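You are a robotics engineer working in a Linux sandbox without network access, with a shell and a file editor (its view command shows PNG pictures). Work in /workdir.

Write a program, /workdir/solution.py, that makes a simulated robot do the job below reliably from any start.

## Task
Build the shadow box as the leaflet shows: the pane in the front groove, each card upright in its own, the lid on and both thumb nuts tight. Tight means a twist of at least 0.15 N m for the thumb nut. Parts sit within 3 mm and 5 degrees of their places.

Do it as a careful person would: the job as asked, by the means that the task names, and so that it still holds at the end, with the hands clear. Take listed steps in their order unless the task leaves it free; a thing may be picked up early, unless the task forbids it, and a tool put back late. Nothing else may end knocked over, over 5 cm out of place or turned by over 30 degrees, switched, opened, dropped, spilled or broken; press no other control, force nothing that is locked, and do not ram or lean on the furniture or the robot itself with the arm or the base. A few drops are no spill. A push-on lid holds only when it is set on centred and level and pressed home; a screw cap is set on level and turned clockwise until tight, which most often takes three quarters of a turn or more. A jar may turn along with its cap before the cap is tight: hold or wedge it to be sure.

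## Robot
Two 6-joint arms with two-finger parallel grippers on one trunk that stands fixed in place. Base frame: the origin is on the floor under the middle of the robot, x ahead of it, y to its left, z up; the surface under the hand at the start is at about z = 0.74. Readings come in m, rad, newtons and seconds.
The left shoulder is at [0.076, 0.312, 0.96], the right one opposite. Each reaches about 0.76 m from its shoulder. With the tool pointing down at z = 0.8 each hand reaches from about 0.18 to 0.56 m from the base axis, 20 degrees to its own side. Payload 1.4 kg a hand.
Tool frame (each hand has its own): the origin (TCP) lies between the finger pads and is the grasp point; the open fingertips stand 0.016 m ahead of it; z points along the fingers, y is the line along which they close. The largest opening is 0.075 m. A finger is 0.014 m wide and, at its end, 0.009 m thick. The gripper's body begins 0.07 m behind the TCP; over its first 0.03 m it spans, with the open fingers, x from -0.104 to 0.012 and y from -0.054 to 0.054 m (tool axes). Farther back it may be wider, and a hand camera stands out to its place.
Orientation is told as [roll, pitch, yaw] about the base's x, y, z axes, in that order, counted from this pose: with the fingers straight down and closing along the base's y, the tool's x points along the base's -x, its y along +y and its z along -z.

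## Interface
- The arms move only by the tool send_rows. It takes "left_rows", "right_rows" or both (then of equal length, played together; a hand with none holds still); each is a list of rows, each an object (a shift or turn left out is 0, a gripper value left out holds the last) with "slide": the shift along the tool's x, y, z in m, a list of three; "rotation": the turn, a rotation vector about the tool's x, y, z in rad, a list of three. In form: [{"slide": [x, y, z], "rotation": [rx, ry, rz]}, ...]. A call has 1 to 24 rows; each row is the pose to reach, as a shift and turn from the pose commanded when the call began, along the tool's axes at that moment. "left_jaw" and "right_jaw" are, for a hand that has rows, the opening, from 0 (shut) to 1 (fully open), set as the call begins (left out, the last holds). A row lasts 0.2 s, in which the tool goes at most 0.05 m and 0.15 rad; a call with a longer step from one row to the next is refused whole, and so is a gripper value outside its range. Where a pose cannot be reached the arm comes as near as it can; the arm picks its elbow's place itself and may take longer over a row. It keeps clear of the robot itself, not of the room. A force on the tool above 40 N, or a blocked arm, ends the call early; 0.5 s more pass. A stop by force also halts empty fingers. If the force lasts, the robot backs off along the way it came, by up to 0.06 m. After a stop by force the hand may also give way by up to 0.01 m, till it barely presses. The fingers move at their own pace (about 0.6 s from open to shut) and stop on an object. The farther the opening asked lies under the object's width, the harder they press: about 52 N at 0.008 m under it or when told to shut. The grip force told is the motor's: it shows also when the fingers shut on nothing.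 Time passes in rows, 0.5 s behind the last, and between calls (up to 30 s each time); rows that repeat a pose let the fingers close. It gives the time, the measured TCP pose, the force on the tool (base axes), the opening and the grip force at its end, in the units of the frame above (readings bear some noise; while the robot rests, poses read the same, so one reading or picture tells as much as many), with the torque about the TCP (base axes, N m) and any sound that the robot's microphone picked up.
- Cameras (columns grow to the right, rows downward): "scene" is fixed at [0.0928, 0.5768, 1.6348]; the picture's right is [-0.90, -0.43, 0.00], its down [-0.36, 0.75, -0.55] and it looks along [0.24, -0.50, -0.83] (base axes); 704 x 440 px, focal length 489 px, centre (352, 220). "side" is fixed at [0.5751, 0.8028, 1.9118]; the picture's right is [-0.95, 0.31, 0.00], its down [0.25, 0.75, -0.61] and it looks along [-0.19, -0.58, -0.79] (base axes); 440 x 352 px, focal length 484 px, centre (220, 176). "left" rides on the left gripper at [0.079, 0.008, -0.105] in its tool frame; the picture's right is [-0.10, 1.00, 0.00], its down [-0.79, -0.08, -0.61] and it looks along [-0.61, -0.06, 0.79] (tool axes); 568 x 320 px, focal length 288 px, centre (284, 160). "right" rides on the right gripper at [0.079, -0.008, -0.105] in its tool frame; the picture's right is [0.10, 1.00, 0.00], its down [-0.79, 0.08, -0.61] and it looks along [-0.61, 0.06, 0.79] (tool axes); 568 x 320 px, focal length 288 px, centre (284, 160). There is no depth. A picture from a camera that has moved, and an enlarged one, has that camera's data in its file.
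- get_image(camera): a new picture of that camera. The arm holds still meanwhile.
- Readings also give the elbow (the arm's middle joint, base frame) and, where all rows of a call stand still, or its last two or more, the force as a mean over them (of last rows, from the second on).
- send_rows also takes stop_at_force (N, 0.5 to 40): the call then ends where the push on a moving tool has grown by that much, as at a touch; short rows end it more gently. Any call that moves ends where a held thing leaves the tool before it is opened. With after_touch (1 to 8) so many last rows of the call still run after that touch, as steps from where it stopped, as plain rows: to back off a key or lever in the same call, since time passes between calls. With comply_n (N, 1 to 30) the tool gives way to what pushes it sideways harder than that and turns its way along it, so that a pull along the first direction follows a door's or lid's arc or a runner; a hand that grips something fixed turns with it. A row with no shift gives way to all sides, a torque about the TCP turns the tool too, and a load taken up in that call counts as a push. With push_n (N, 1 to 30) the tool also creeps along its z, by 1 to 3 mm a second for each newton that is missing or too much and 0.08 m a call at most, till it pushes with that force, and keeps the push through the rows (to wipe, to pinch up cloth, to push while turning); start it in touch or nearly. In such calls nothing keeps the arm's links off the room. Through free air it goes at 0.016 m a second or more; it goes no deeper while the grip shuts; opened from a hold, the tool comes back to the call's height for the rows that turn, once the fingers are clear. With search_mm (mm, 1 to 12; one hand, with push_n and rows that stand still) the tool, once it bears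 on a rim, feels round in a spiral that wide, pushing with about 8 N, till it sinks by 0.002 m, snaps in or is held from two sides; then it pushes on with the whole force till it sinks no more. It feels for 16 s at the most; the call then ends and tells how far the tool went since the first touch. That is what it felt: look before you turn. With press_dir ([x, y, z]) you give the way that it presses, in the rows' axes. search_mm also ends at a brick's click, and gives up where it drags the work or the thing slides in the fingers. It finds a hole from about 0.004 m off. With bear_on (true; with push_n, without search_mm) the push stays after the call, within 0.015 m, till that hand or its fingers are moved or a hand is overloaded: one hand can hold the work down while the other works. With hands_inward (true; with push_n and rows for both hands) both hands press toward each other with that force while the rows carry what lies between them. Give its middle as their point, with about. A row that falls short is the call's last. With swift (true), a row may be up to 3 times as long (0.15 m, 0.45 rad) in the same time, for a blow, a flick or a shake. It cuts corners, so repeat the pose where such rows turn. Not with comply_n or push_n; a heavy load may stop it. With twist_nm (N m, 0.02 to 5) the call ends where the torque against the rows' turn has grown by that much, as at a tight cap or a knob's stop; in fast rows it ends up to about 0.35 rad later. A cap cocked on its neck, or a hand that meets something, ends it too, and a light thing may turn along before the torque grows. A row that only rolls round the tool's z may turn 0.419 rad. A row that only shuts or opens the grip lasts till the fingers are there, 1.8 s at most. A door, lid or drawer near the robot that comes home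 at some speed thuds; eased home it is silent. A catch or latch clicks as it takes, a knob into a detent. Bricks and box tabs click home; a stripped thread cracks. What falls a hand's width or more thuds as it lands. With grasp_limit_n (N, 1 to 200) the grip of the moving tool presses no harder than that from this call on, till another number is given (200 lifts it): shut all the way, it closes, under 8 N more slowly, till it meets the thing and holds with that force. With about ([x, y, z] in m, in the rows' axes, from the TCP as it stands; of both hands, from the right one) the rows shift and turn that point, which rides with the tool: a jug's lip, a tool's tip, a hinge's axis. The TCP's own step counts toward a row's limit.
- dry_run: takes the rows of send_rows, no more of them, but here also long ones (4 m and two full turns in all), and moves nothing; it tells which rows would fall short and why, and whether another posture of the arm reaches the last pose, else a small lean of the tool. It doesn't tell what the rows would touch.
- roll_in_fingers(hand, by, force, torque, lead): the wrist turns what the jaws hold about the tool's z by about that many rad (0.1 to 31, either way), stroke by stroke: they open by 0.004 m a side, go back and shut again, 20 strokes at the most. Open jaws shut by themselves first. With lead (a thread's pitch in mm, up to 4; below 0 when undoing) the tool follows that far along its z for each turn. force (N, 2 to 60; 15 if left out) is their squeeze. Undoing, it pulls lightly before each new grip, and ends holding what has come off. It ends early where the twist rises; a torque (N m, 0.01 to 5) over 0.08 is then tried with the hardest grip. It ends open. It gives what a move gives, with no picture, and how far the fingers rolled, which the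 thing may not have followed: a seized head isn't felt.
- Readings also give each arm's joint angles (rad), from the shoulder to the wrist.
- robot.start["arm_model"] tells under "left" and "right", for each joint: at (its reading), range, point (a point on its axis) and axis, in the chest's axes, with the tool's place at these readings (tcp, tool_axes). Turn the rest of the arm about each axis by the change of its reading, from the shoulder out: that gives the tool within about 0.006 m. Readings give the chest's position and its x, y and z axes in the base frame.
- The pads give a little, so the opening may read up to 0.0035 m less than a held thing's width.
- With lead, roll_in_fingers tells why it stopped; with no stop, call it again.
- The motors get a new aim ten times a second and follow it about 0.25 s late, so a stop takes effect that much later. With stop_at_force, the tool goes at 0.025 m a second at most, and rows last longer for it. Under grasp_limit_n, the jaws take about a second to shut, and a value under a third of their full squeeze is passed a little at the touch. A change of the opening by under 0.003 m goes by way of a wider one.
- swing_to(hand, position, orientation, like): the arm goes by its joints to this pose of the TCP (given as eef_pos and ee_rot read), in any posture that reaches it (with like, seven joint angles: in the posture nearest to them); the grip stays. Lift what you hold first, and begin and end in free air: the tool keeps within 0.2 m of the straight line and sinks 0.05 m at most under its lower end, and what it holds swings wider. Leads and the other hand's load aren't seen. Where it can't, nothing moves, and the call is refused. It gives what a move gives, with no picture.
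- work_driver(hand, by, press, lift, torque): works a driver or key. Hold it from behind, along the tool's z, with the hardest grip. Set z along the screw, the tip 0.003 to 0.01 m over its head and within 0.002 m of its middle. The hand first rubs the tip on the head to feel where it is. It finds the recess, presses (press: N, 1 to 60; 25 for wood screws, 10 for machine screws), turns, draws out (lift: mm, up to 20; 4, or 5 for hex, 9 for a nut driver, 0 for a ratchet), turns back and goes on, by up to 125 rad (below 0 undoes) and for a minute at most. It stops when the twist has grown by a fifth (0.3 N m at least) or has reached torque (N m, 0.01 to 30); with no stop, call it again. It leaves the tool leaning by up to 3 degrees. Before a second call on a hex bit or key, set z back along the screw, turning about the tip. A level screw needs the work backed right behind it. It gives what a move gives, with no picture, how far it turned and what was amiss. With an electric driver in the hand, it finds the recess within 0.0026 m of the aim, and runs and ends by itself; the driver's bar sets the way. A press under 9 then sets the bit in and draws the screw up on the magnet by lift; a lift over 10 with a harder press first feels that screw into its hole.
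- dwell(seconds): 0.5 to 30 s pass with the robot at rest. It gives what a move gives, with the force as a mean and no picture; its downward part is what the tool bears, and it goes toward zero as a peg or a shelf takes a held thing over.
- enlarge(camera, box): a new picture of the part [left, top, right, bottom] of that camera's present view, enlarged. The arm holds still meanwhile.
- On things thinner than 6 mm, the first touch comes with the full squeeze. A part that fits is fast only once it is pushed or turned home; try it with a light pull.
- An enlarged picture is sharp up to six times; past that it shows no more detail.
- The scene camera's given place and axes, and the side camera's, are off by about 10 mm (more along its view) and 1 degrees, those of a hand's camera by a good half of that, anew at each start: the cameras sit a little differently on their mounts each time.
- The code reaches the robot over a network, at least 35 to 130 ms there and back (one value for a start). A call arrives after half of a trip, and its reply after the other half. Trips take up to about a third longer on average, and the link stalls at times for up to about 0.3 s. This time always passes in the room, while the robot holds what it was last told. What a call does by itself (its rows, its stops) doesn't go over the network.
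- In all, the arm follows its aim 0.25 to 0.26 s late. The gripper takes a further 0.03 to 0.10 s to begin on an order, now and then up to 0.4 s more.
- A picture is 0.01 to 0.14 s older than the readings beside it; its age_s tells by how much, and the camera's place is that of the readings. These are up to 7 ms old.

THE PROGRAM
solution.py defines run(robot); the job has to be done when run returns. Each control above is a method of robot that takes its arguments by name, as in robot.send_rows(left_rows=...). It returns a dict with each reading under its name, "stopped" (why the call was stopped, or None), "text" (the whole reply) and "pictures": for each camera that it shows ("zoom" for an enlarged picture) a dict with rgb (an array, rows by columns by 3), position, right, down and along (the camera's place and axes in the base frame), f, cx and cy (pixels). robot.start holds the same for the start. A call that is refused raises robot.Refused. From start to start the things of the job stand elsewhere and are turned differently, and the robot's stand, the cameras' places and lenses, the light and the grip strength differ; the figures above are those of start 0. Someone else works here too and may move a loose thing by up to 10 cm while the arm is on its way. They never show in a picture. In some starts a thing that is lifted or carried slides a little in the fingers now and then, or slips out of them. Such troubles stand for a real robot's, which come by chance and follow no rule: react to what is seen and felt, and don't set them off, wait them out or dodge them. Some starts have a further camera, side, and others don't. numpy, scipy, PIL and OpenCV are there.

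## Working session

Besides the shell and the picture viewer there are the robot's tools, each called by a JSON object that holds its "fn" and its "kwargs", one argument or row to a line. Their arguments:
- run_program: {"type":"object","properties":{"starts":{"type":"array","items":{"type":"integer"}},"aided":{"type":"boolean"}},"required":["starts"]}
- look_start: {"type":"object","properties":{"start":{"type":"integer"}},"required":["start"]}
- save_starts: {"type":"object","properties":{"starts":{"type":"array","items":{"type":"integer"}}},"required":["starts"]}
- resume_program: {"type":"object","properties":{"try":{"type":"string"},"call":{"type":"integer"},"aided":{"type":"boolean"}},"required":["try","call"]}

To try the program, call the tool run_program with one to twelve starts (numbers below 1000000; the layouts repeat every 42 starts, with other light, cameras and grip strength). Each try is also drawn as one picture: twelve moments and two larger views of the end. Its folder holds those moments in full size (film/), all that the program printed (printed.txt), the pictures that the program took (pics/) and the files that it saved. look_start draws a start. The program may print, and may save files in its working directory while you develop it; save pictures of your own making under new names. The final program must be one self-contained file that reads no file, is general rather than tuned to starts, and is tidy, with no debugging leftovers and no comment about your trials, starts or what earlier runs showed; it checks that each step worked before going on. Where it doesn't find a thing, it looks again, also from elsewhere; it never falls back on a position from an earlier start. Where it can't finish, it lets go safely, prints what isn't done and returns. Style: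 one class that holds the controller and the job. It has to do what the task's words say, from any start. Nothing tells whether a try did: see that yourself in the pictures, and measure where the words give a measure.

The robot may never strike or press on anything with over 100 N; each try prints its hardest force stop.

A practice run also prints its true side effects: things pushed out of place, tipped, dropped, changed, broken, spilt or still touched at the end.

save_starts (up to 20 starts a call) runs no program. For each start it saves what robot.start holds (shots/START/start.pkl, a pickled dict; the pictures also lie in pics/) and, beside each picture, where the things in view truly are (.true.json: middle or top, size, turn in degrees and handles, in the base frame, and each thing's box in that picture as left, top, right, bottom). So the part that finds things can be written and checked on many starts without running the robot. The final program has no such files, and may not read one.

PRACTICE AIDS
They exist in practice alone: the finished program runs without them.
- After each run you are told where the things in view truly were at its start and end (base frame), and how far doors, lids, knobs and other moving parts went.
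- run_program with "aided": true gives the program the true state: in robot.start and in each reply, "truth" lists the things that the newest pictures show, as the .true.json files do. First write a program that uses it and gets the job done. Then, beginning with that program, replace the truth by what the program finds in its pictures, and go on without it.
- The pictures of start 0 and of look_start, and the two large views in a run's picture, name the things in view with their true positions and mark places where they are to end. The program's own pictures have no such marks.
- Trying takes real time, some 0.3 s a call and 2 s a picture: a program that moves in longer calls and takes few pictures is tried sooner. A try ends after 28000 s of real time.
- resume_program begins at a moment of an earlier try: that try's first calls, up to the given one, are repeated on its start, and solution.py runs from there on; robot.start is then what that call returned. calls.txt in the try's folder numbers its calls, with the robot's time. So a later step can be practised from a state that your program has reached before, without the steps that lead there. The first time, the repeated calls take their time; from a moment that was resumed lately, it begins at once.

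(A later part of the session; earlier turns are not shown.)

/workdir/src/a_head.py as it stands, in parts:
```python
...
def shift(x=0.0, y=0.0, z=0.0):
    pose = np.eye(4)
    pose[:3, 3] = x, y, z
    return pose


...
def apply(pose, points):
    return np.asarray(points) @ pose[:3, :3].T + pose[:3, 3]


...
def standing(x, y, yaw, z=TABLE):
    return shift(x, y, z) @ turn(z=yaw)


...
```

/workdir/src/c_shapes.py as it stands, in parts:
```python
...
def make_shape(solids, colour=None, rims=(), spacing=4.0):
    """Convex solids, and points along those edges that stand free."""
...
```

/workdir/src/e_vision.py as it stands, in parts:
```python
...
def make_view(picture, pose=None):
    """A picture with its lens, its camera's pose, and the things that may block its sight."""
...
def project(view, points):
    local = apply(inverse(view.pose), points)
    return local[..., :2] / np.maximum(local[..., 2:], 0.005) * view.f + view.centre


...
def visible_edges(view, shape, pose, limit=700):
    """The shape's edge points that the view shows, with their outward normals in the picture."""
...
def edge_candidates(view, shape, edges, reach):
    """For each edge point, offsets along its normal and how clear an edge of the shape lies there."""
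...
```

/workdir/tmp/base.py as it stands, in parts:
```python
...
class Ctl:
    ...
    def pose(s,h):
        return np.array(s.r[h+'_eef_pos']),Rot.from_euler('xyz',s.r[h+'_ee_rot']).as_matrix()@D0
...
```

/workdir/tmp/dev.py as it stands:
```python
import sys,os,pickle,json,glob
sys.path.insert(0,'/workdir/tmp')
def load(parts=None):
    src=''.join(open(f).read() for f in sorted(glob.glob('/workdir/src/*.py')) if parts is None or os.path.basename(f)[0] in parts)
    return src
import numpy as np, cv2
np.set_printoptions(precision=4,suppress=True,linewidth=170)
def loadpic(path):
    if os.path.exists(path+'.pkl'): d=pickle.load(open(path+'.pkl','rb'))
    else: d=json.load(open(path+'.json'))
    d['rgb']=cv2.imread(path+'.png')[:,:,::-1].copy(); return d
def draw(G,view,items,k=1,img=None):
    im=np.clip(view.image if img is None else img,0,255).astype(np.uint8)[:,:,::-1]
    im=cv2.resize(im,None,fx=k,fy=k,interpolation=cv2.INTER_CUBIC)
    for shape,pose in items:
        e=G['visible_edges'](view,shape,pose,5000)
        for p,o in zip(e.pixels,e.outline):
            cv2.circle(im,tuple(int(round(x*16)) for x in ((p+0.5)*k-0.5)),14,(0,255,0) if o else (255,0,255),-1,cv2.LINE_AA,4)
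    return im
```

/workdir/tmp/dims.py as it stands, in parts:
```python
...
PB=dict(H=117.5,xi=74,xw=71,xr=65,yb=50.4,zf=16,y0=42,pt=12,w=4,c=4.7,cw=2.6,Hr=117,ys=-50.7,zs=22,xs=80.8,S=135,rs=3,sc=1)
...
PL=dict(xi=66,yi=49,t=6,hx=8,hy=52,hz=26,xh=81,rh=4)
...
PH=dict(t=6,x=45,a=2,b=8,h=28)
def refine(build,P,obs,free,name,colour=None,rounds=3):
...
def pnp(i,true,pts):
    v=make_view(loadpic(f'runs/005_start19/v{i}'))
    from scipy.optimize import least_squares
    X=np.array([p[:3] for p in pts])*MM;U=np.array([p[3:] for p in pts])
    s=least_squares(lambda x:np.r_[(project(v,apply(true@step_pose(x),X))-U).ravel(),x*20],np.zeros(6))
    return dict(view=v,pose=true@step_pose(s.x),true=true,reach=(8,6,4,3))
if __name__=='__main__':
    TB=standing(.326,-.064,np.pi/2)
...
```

View /workdir/tmp/a.png

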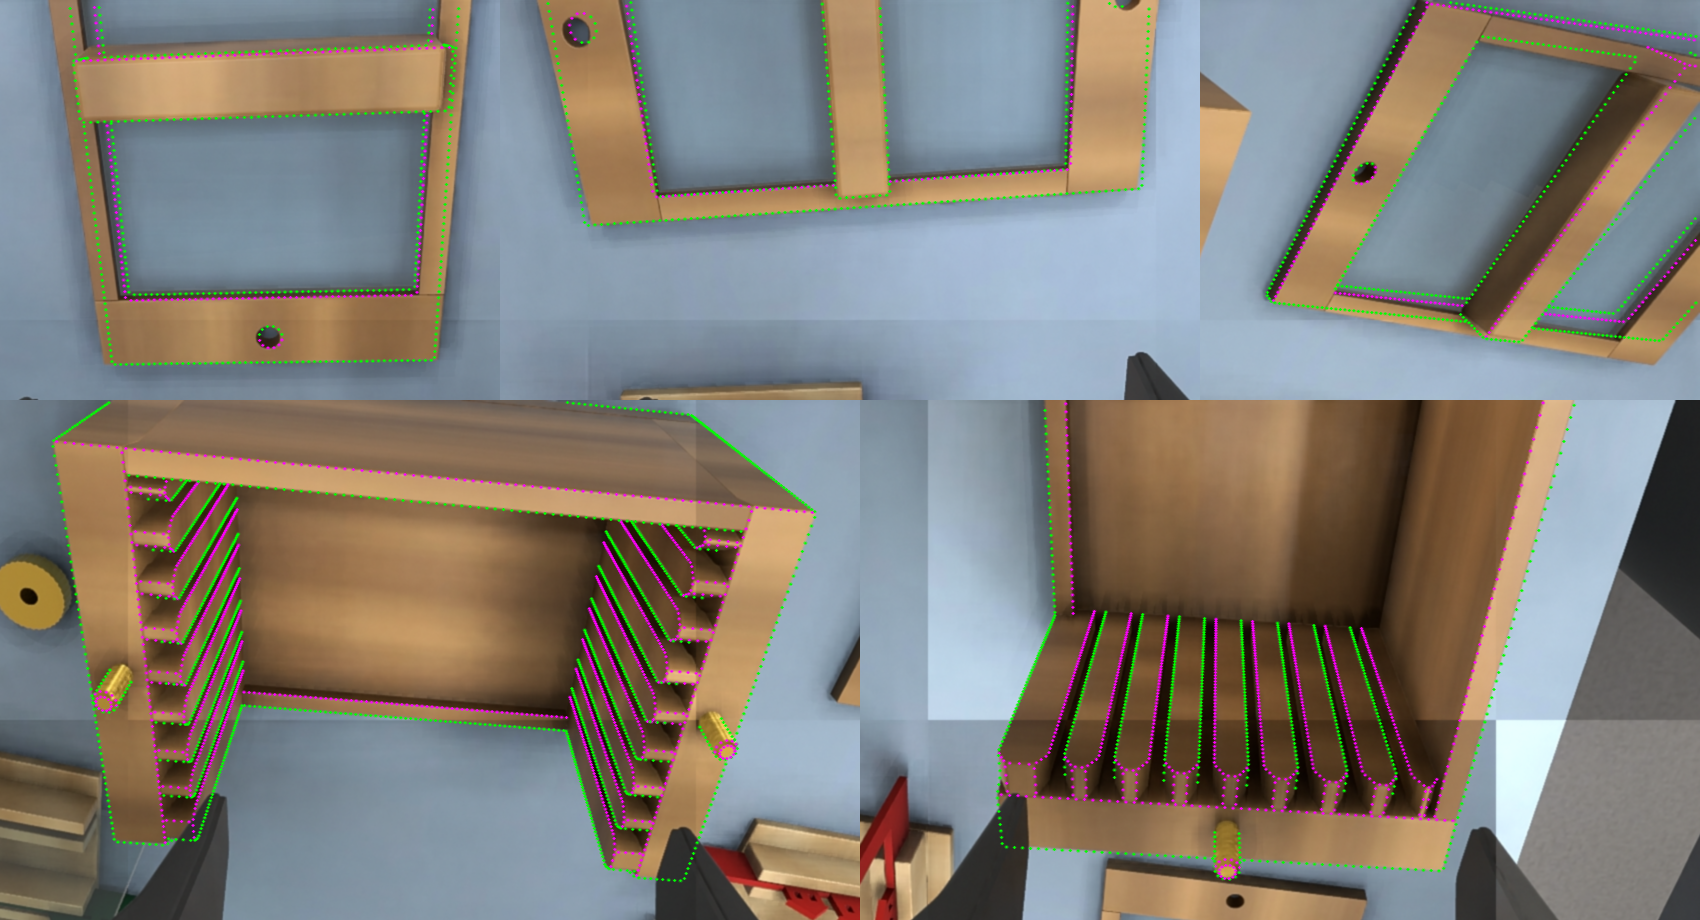

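```bash
cd /workdir; python3 - <<'E'
s=open('tmp/dims.py').read()
s=s[:s.index("if __name__")]+'''
def coarse(path,true,build,P,rng=30):
    v=make_view(loadpic(path)); so,ri=build(P); sh=make_shape(so,None,ri,3.0); best=None
    for dx in np.arange(-rng,rng+1,5)*MM:
        for dy in np.arange(-rng,rng+1,5)*MM:
            T=shift(*(v.pose[:3,:3]@[dx,dy,0]))@true; e=visible_edges(v,sh,true,300) if best is None else e
            e.pixels=project(v,apply(T,e.points)); o,c=edge_candidates(v,sh,e,6); sc=(c/(1+(o/4)**2)).max(1).mean()
            if best is None or sc>best[0]: best=(sc,T)
    return dict(view=v,pose=best[1],true=true,reach=(10,8,6,4,3))
if __name__=='__main__':
    TB=standing(.326,-.064,np.pi/2)
    PB.update(H=117,xi=73.6,xr=64.7,xs=80.3,S=134)
    obs=[pnp(0,TB,[(-89,56,117,496,41),(89,56,117,1253,112),(-89,-56,117,555,440),(89,56,0,1130,14),(65,-56,22,1006,329)]),
         pnp(1,TB,[(89,56,117,1083,470),(74,56,117,1094,421),(65,-56,112,639,350),(65,50,16,1020,228),(65,-44,16,735,211)]),
         pnp(4,TB,[(-89,-56,117,1399,561),(-89,-56,0,1219,274),(-89,56,0,1612,243),(-74,-56,117,1381,608)]),
         pnp(5,TB,[(89,-56,0,336,294),(89,-56,117,110,488),(74,-56,117,50,496)])]
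    obs+=[coarse(f'runs/002_start0/pics/00{i}_zoom',standing(.474,.015,128*DEG),box,PB) for i in (2,6)]
    refine(box,PB,obs,[k for k in PB if k not in('xw',)],'box')
    TL=standing(.32,.207,-95*DEG); PL.update(hy=46,xh=80.3)
    obs=[pnp(6,TL,[(89,-56,6,704,363),(89,56,6,1037,359),(66,-56,6,695,300),(66,56,6,1044,294),(-17,-56,6,650,0)][:4]),
         pnp(5,TL,[(89,56,6,571,224),(-89,56,6,1116,189),(80,0,6,556,31),(-80,0,6,1107,-4)]),
         pnp(0,TL,[(89,56,6,1278,301),(89,-56,6,1436,3),(80,0,6,1369,172),(-89,56,6,1660,363)]),
         pnp(1,TL,[(89,56,6,746,468),(89,-56,6,1005,498),(80,0,6,875,501),(-89,56,6,724,727),(-89,-56,6,927,745)])]
    refine(lid,PL,obs,list(PL),'lid',rounds=4)
    TH=standing(.527,.136,-97*DEG); TR=standing(.514,-.255,-99*DEG)
    obs=[pnp(6,TH,[(-45,-90,6,1304,76),(45,-90,6,1231,366),(-45,-74,28,1408,93),(45,-74,28,1306,403)]),
         pnp(0,TR,[(45,-90,6,326,333),(-45,-90,6,541,376),(45,-74,28,303,395),(-45,-74,28,525,434)]),
         pnp(4,TR,[(-45,-80,28,1032,180),(-45,-64,28,968,176),(-45,-32,28,837,167),(-45,16,28,637,155),(-45,64,28,437,141)])]
    refine(holder,PH,obs,list(PH),'hol',rounds=4)
'''
open('tmp/dims.py','w').write(s)
E
python3 tmp/dims.py | sed 's/np.float64//g'; python3 - <<'E'
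import cv2,numpy as np
a=cv2.imread('tmp/lid0.png')[0:400,600:1100]; b=cv2.imread('tmp/lid1.png')[0:400,480:1180]; c=cv2.imread('tmp/lid2.png')[0:400,1204:]
d=cv2.imread('tmp/hol0.png')[0:450,1204:]; e=cv2.imread('tmp/hol1.png')[200:650,200:700]; f=cv2.imread('tmp/hol2.png')[0:450,380:1080]
cv2.imwrite('tmp/a.png',np.vstack([np.hstack([a,b,c]),np.hstack([d,e,f])]))
E
```

```text
box {'H': 117.12, 'xi': 73.57, 'xr': 64.66, 'yb': 50.27, 'zf': 16.25, 'y0': 42.11, 'pt': 12.03, 'w': 3.75, 'c': 4.95, 'cw': 2.56, 'Hr': 117.15, 'ys': -50.25, 'zs': 22.39, 'xs': 80.22, 'S': 134.23, 'rs': 3.02, 'sc': 1.01} [(0.85), (0.8), (0.3), (0.93), (0.89), (0.9)] 0.16201355243432702
box {'H': 117.08, 'xi': 73.54, 'xr': 64.65, 'yb': 50.27, 'zf': 16.24, 'y0': 42.11, 'pt': 12.03, 'w': 3.74, 'c': 4.99, 'cw': 2.56, 'Hr': 117.1, 'ys': -50.24, 'zs': 22.4, 'xs': 80.22, 'S': 134.17, 'rs': 3.01, 'sc': 1.01} [(0.93), (0.91), (0.32), (0.94), (0.93), (0.93)] 0.1483686260394944
box {'H': 117.06, 'xi': 73.54, 'xr': 64.65, 'yb': 50.27, 'zf': 16.24, 'y0': 42.11, 'pt': 12.03, 'w': 3.74, 'c': 5.0, 'cw': 2.56, 'Hr': 117.08, 'ys': -50.24, 'zs': 22.39, 'xs': 80.21, 'S': 134.16, 'rs': 3.01, 'sc': 1.01} [(0.93), (0.9), (0.32), (0.94), (0.92), (0.93)] 0.1472978801034174
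  err [2.6 4.7 0.5] [0.8 0.3 1.1]
  err [-7.2  5.7  1.2] [ 0.6 -0.3  1.4]
  err [-11.1   4.8   1. ] [ 0.4 -0.2  1.3]
  err [15.4 -8.7 13.7] [-3.   3.   2.3]
  err [ 15.2 -14.7 -14.6] [ 0.3  0.5 -0.4]
  err [-15.   -7.2  -8.3] [ 0.3  0.2 -0.8]
lid {'xi': 66.04, 'yi': 48.33, 't': 5.84, 'hx': 7.84, 'hy': 46.39, 'hz': 25.37, 'xh': 80.0, 'rh': 3.94} [(0.62), (0.73), (0.61), (0.53)] 0.36901639742283543
lid {'xi': 66.08, 'yi': 48.26, 't': 5.69, 'hx': 7.84, 'hy': 46.46, 'hz': 25.03, 'xh': 80.0, 'rh': 3.95} [(0.81), (0.82), (0.71), (0.65)] 0.30711689975049483
lid {'xi': 66.11, 'yi': 48.23, 't': 5.03, 'hx': 7.88, 'hy': 46.64, 'hz': 22.99, 'xh': 79.96, 'rh': 3.96} [(0.82), (0.83), (0.72), (0.65)] 0.29116891501024084
lid {'xi': 66.1, 'yi': 48.18, 't': 4.29, 'hx': 7.86, 'hy': 46.72, 'hz': 21.76, 'xh': 79.94, 'rh': 3.96} [(0.84), (0.92), (0.74), (0.73)] 0.21213660727641306
  err [  3.5 -13.6   2. ] [ 2.2 -3.1  2.2]
  err [ 5.7 -9.   2.3] [ 2.8 -1.9  2.4]
  err [-2.7  4.8  1.4] [-0.9 -0.2  1.4]
  err [-13.4   6.    4.4] [-0.7  0.2  1.6]
hol {'t': 5.16, 'x': 44.93, 'a': 1.95, 'b': 7.97, 'h': 27.2} [(0.43), (0.48), (0.59)] 0.3302743046892739
hol {'t': 4.73, 'x': 44.91, 'a': 1.94, 'b': 7.98, 'h': 26.88} [(0.51), (0.56), (0.59)] 0.24479345399550917
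hol {'t': 4.67, 'x': 44.9, 'a': 1.96, 'b': 7.99, 'h': 26.8} [(0.59), (0.56), (0.6)] 0.24408620193366773
hol {'t': 4.68, 'x': 44.92, 'a': 1.96, 'b': 7.99, 'h': 26.8} [(0.59), (0.56), (0.59)] 0.25234118452882803
  err [ 4.9 -4.9 10.1] [ 2.2 -3.2  2.1]
  err [ 6.9  8.8 -1.9] [-0.7 -0.3  1.3]
  err [-5.   8.9 -1.6] [-0.3  0.2  1.4]
```

View /workdir/tmp/a.png

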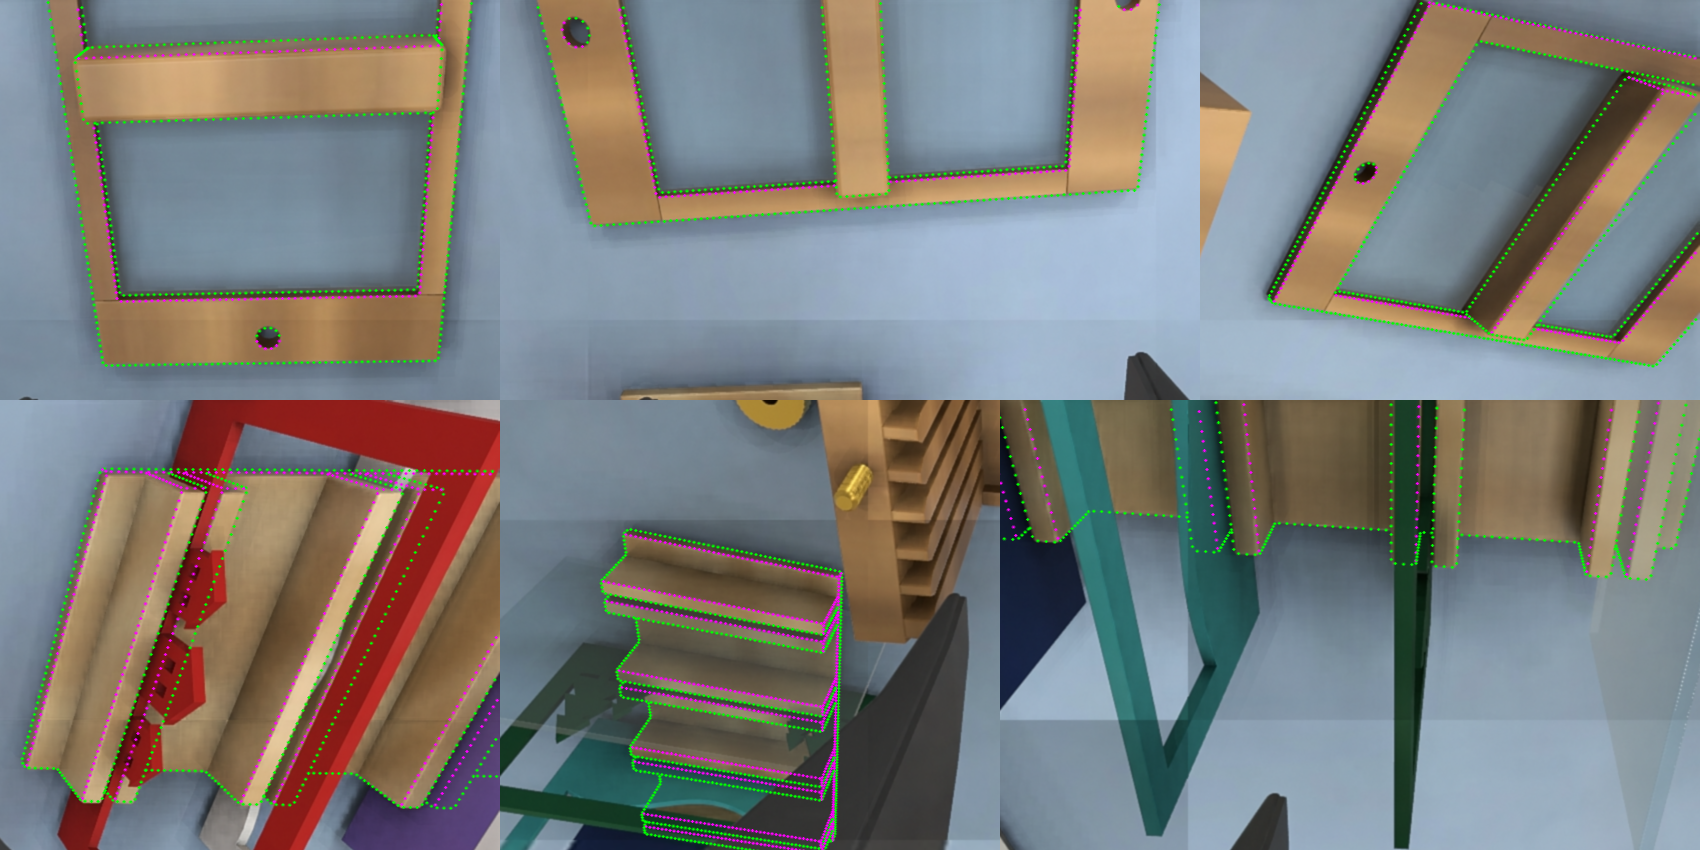

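```bash
cd /workdir && ls . src tmp runs && cat src/a_head.py src/c_shapes.py src/e_vision.py
```

```text
.:
pics
runs
shots
solution.py
src
start0
tmp

runs:
002_start0
003_start3
004_start0
005_start19
006_start19
007_start10
007_start3
007_start4
007_start8

src:
a_head.py
c_shapes.py
e_vision.py

tmp:
a.png
b.png
ba.py
base.py
box0.png
box1.png
box2.png
box3.png
box4.png
box5.png
dev.py
dims.py
hol0.png
hol1.png
hol2.png
kin.py
kin0.py
leaf.png
lid0.png
lid1.png
lid2.png
lid3.png
m0.png
m1.png
reach.py
rect.py
sum.py
"""Builds the shadow box: eight sheets from back to front, the lid, two thumb nuts.

Things are found by fitting the edges of their known shapes to the pictures: roughly in
the fixed camera, then closely in the hand cameras, relative to the fingers.
"""
import itertools
from types import SimpleNamespace

import cv2
import numpy as np
from scipy.spatial import ConvexHull
from scipy.spatial.transform import Rotation

MM = 0.001
DEG = np.pi / 180
TABLE = 0.74


# ---------------------------------------------------------------- poses (4 x 4 matrices)

def shift(x=0.0, y=0.0, z=0.0):
    pose = np.eye(4)
    pose[:3, 3] = x, y, z
    return pose


def turn(x=0.0, y=0.0, z=0.0):
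    pose = np.eye(4)
    pose[:3, :3] = Rotation.from_rotvec([x, y, z]).as_matrix()
    return pose


def inverse(pose):
    back = np.eye(4)
    back[:3, :3] = pose[:3, :3].T
    back[:3, 3] = -pose[:3, :3].T @ pose[:3, 3]
    return back


def apply(pose, points):
    return np.asarray(points) @ pose[:3, :3].T + pose[:3, 3]


def step_pose(step):
    return shift(*step[:3]) @ turn(*step[3:])


def step_between(a, b):
    """Shift and rotation vector that lead from pose a to pose b, in a's axes."""
    rel = inverse(a) @ b
    return np.r_[rel[:3, 3], Rotation.from_matrix(rel[:3, :3]).as_rotvec()]


def gap(a, b):
    step = step_between(a, b)
    return np.linalg.norm(step[:3]), np.linalg.norm(step[3:])


def standing(x, y, yaw, z=TABLE):
    return shift(x, y, z) @ turn(z=yaw)


def yaw_of(pose):
    return np.arctan2(pose[1, 0], pose[0, 0])


def wrap(angle, period=2 * np.pi):
    return (angle + period / 2) % period - period / 2


def grid(*axes):
    return np.stack(np.meshgrid(*axes, indexing='ij'), -1).reshape(-1, len(axes))


DOWN = turn(y=np.pi)


# ---------------------------------------------------------------- shapes (sizes in mm)

def block(xs, ys, zs):
    return grid(xs, ys, zs).astype(float)


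def ring(radius, z, x=0.0, sides=24):
    angle = np.arange(sides) * 2 * np.pi / sides
    return np.c_[x + radius * np.cos(angle), radius * np.sin(angle), np.full(sides, z)]


def mirrored(solids):
    return solids + [np.asarray(solid) * [-1, 1, 1] for solid in solids]


def facets(corners):
    """Planes and edges (two ends, two face normals) of a convex solid."""
    hull = ConvexHull(corners)
    planes, face = np.unique(hull.equations.round(6) + 0.0, axis=0, return_inverse=True)
    face = face.ravel()
    edges = [(*hull.points[np.delete(hull.simplices[i], k)], planes[face[i], :3], planes[face[j], :3])
             for i, others in enumerate(hull.neighbors) for k, j in enumerate(others)
             if face[i] < face[j]]
    return planes, edges


def hole_rim(x, z, radius):
    rim = ring(radius, z, x, 12)
    return [(a, b, np.array([0.0, 0.0, 1.0]), ([x, 0, z] - (a + b) / 2) / radius)
            for a, b in zip(rim, np.roll(rim, 1, 0))]


def make_shape(solids, colour=None, rims=(), spacing=4.0):
    """Convex solids, and points along those edges that stand free."""
    parts = [facets(solid) for solid in solids]
    shape = SimpleNamespace(colour=colour, planes=[planes * [1, 1, 1, MM] for planes, _ in parts],
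                            corners=np.vstack(solids) * MM)
    shape.low, shape.high = shape.corners.min(0), shape.corners.max(0)
    rows = []
    for is_rim, edges in ((0, [e for _, edges in parts for e in edges]), (1, rims)):
        for a, b, first, second in edges:
            length = np.linalg.norm(b - a)
            count = max(1, round(length / spacing))
            rows += [np.r_[(a + (b - a) * (k + 0.5) / count) * MM, (b - a) / length, first, second, is_rim]
                     for k in range(count)]
    rows = np.array(rows)
    points, first, second = rows[:, :3], rows[:, 6:9], rows[:, 9:12]
    inward = -(first + second) / np.linalg.norm(first + second, axis=1)[:, None]
    touching = sum(depth_in(shape, points + 0.2 * MM * (normal + 0.5 * inward)) > 0 for normal in (first, second))
    rows = rows[(touching == 0) | (rows[:, 12] == 1)]
    shape.points, shape.along, shape.first, shape.second = np.split(rows[:, :12], 4, axis=1)
    shape.sharp = (shape.first * shape.second).sum(1) < 0.75
    return shape


def depth_in(shape, points):
    """How far inside the shape the points lie (below zero: outside)."""
    return np.max([-(points @ planes[:, :3].T + planes[:, 3]).max(-1) for planes in shape.planes], axis=0)


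def hidden_by(shape, pose, eye, points):
    """Whether the shape lies between the eye and each point."""
    local = inverse(pose)
    eye, rays = apply(local, eye), (points - eye) @ local[:3, :3].T
    hidden = np.zeros(len(points), bool)
    for planes in shape.planes:
        room = -(planes[:, :3] @ eye + planes[:, 3]) - 0.03 * MM
        rate = rays @ planes[:, :3].T
        with np.errstate(divide='ignore', invalid='ignore'):
            at = room / rate
        enter = np.where(rate < 0, at, 0).max(1)
        leave = np.where(rate >= 0, at, 1).min(1)
        hidden |= enter < np.minimum(leave, 1)
    return hidden


# ---------------------------------------------------------------- pictures

def chroma(rgb):
    logs = np.log(np.asarray(rgb, np.float32) + 12)
    return np.stack([logs[..., 0] - logs[..., 1], logs[..., 2] - logs[..., 1]], -1)


def likeness(shape, rgb):
    """From 0 to 1: how well colours suit the shape's, in brighter or dimmer light."""
    if shape.colour is None:
        return np.ones(rgb.shape[:-1], np.float32)
    middle, spread = np.float32(shape.colour[:2]), np.float32(shape.colour[2:])
    return np.exp(-0.5 * np.square(np.square((chroma(rgb) - middle) / spread).sum(-1)))


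def make_view(picture, pose=None):
    """A picture with its lens, its camera's pose, and the things that may block its sight."""
    if pose is None:
        pose = shift(*picture['position'])
        axes = np.array([picture['right'], picture['down'], picture['along']]).T
        pose[:3, :3] = Rotation.from_matrix(axes).as_matrix()
    image = cv2.GaussianBlur(np.asarray(picture['rgb'], np.float32), (0, 0), 0.7)
    return SimpleNamespace(image=image, pose=pose, f=picture['f'], blockers=[], size=np.array(image.shape[1::-1]),
                           centre=np.array([picture['cx'], picture['cy']]) - 0.5)


def project(view, points):
    local = apply(inverse(view.pose), points)
    return local[..., :2] / np.maximum(local[..., 2:], 0.005) * view.f + view.centre


def in_frame(view, pixels, border=2):
    return ((pixels > border) & (pixels < view.size - 1 - border)).all(-1)


def sample(image, pixels):
    pixels = np.float32(pixels)
    return cv2.remap(image, pixels[..., 0], pixels[..., 1], cv2.INTER_LINEAR, borderMode=cv2.BORDER_REPLICATE)


def visible_edges(view, shape, pose, limit=700):
    """The shape's edge points that the view shows, with their outward normals in the picture."""
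    eye = view.pose[:3, 3]
    sight = apply(inverse(pose), eye) - shape.points
    faces = [(normals * sight).sum(1) > 0 for normals in (shape.first, shape.second)]
    outline = faces[0] != faces[1]
    index = np.flatnonzero(outline | (faces[0] & shape.sharp))
    index = index[in_frame(view, project(view, apply(pose, shape.points[index])))]
    for other, where in [(shape, pose)] + view.blockers:
        index = index[~hidden_by(other, where, eye, apply(pose, shape.points[index]))]
    if len(index) > limit:
        index = index[np.linspace(0, len(index) - 1, limit).astype(int)]
    points = shape.points[index]
    pixels = project(view, apply(pose, points))
    tangent = project(view, apply(pose, points + MM * shape.along[index])) - pixels
    normal = tangent[:, ::-1] * [1, -1] / np.maximum(np.linalg.norm(tangent, axis=1), 1e-9)[:, None]
    outward = project(view, apply(pose, points + MM * (shape.first + shape.second)[index])) - pixels
    normal *= np.where((outward * normal).sum(1) < 0, -1, 1)[:, None]
    return SimpleNamespace(points=points, pixels=pixels, normal=normal, outline=outline[index])


def edge_candidates(view, shape, edges, reach):
    """For each edge point, offsets along its normal and how clear an edge of the shape lies there."""
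    offsets = np.arange(-reach - 2.5, reach + 2.6, 0.5)
    line = edges.pixels[:, None] + offsets[None, :, None] * edges.normal[:, None]
    tangent = (edges.normal[:, ::-1] * [1, -1])[:, None]
    colours = sum(sample(view.image, line + k * tangent) for k in (-2, -1, 0, 1, 2)) / 5
    level = np.sqrt(colours[:, 1:-1].mean(-1) + 20) / 11
    slope = np.linalg.norm(colours[:, 2:] - colours[:, :-2], axis=-1) / level
    before, peak, after = slope[:, 3:-5], slope[:, 4:-4], slope[:, 5:-3]
    offsets = offsets[5:-5] + 0.25 * np.clip((before - after) / np.minimum(before + after - 2 * peak, -1e-6), -1, 1)
    alike = likeness(shape, colours)
    inner, outer = np.maximum(alike[:, :-10], alike[:, 2:-8]), alike[:, 10:]
    suits = np.where(edges.outline[:, None], inner, np.minimum(inner, outer))
    clear = np.clip((peak - 1.5) / 5, 0, 1) * (peak > before) * (peak >= after) * suits
    return offsets, clear * (1 + 0.25 * np.log1p(peak / 10))


def fit(views, shape, pose, sigma, reaches=(6, 4, 3, 2), prior=None):
    """Moves the pose till the shape's edges lie on those in the views.

    sigma: how far it may stray from the prior, along and about its own axes. Gives the pose,
    the share of the visible edge points that are matched, and their number.
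    """
    prior = pose if prior is None else prior
    stiffness = np.diag(1 / np.square(sigma))
    for reach in reaches:
        sets = []
        for view in views:
            edges = visible_edges(view, shape, pose)
            if len(edges.points) > 3:
                sets.append((view, edges, *edge_candidates(view, shape, edges, reach)))
        if not sets:
            return SimpleNamespace(pose=pose, share=0.0, count=0, spread=np.asarray(sigma))
        for width in (0.7 * reach, 0.45 * reach, 0.3 * reach):
            normal_matrix, pull, matched = stiffness.copy(), stiffness @ step_between(pose, prior), []
            for view, edges, offsets, clear in sets:
                local = apply(inverse(view.pose) @ pose, edges.points)
                moved = ((project(view, apply(pose, edges.points)) - edges.pixels) * edges.normal).sum(1)
                miss = offsets - moved[:, None]
                merit = clear / (1 + np.square(miss / width)) ** 2
                best = merit.argmax(1)[:, None]
                weight, error = (np.take_along_axis(a, best, 1)[:, 0] for a in (merit, miss))
                slope = np.c_[edges.normal, -(edges.normal * local[:, :2]).sum(1) / local[:, 2]] * view.f / local[:, 2:]
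                slope = slope @ view.pose[:3, :3].T @ pose[:3, :3]
                rows = np.c_[slope, np.cross(edges.points, slope)]
                weight = weight / (2.0 * width) ** 2
                normal_matrix += rows.T @ (rows * weight[:, None])
                pull += rows.T @ (error * weight)
                matched.append((np.minimum(clear, 1) * np.exp(-0.5 * np.square(miss / 0.8))).max(1))
            pose = pose @ step_pose(np.linalg.solve(normal_matrix, pull))
    matched = np.concatenate(matched)
    return SimpleNamespace(pose=pose, share=matched.mean(), count=matched.sum(),
                           spread=np.sqrt(np.diag(np.linalg.inv(normal_matrix))))
```

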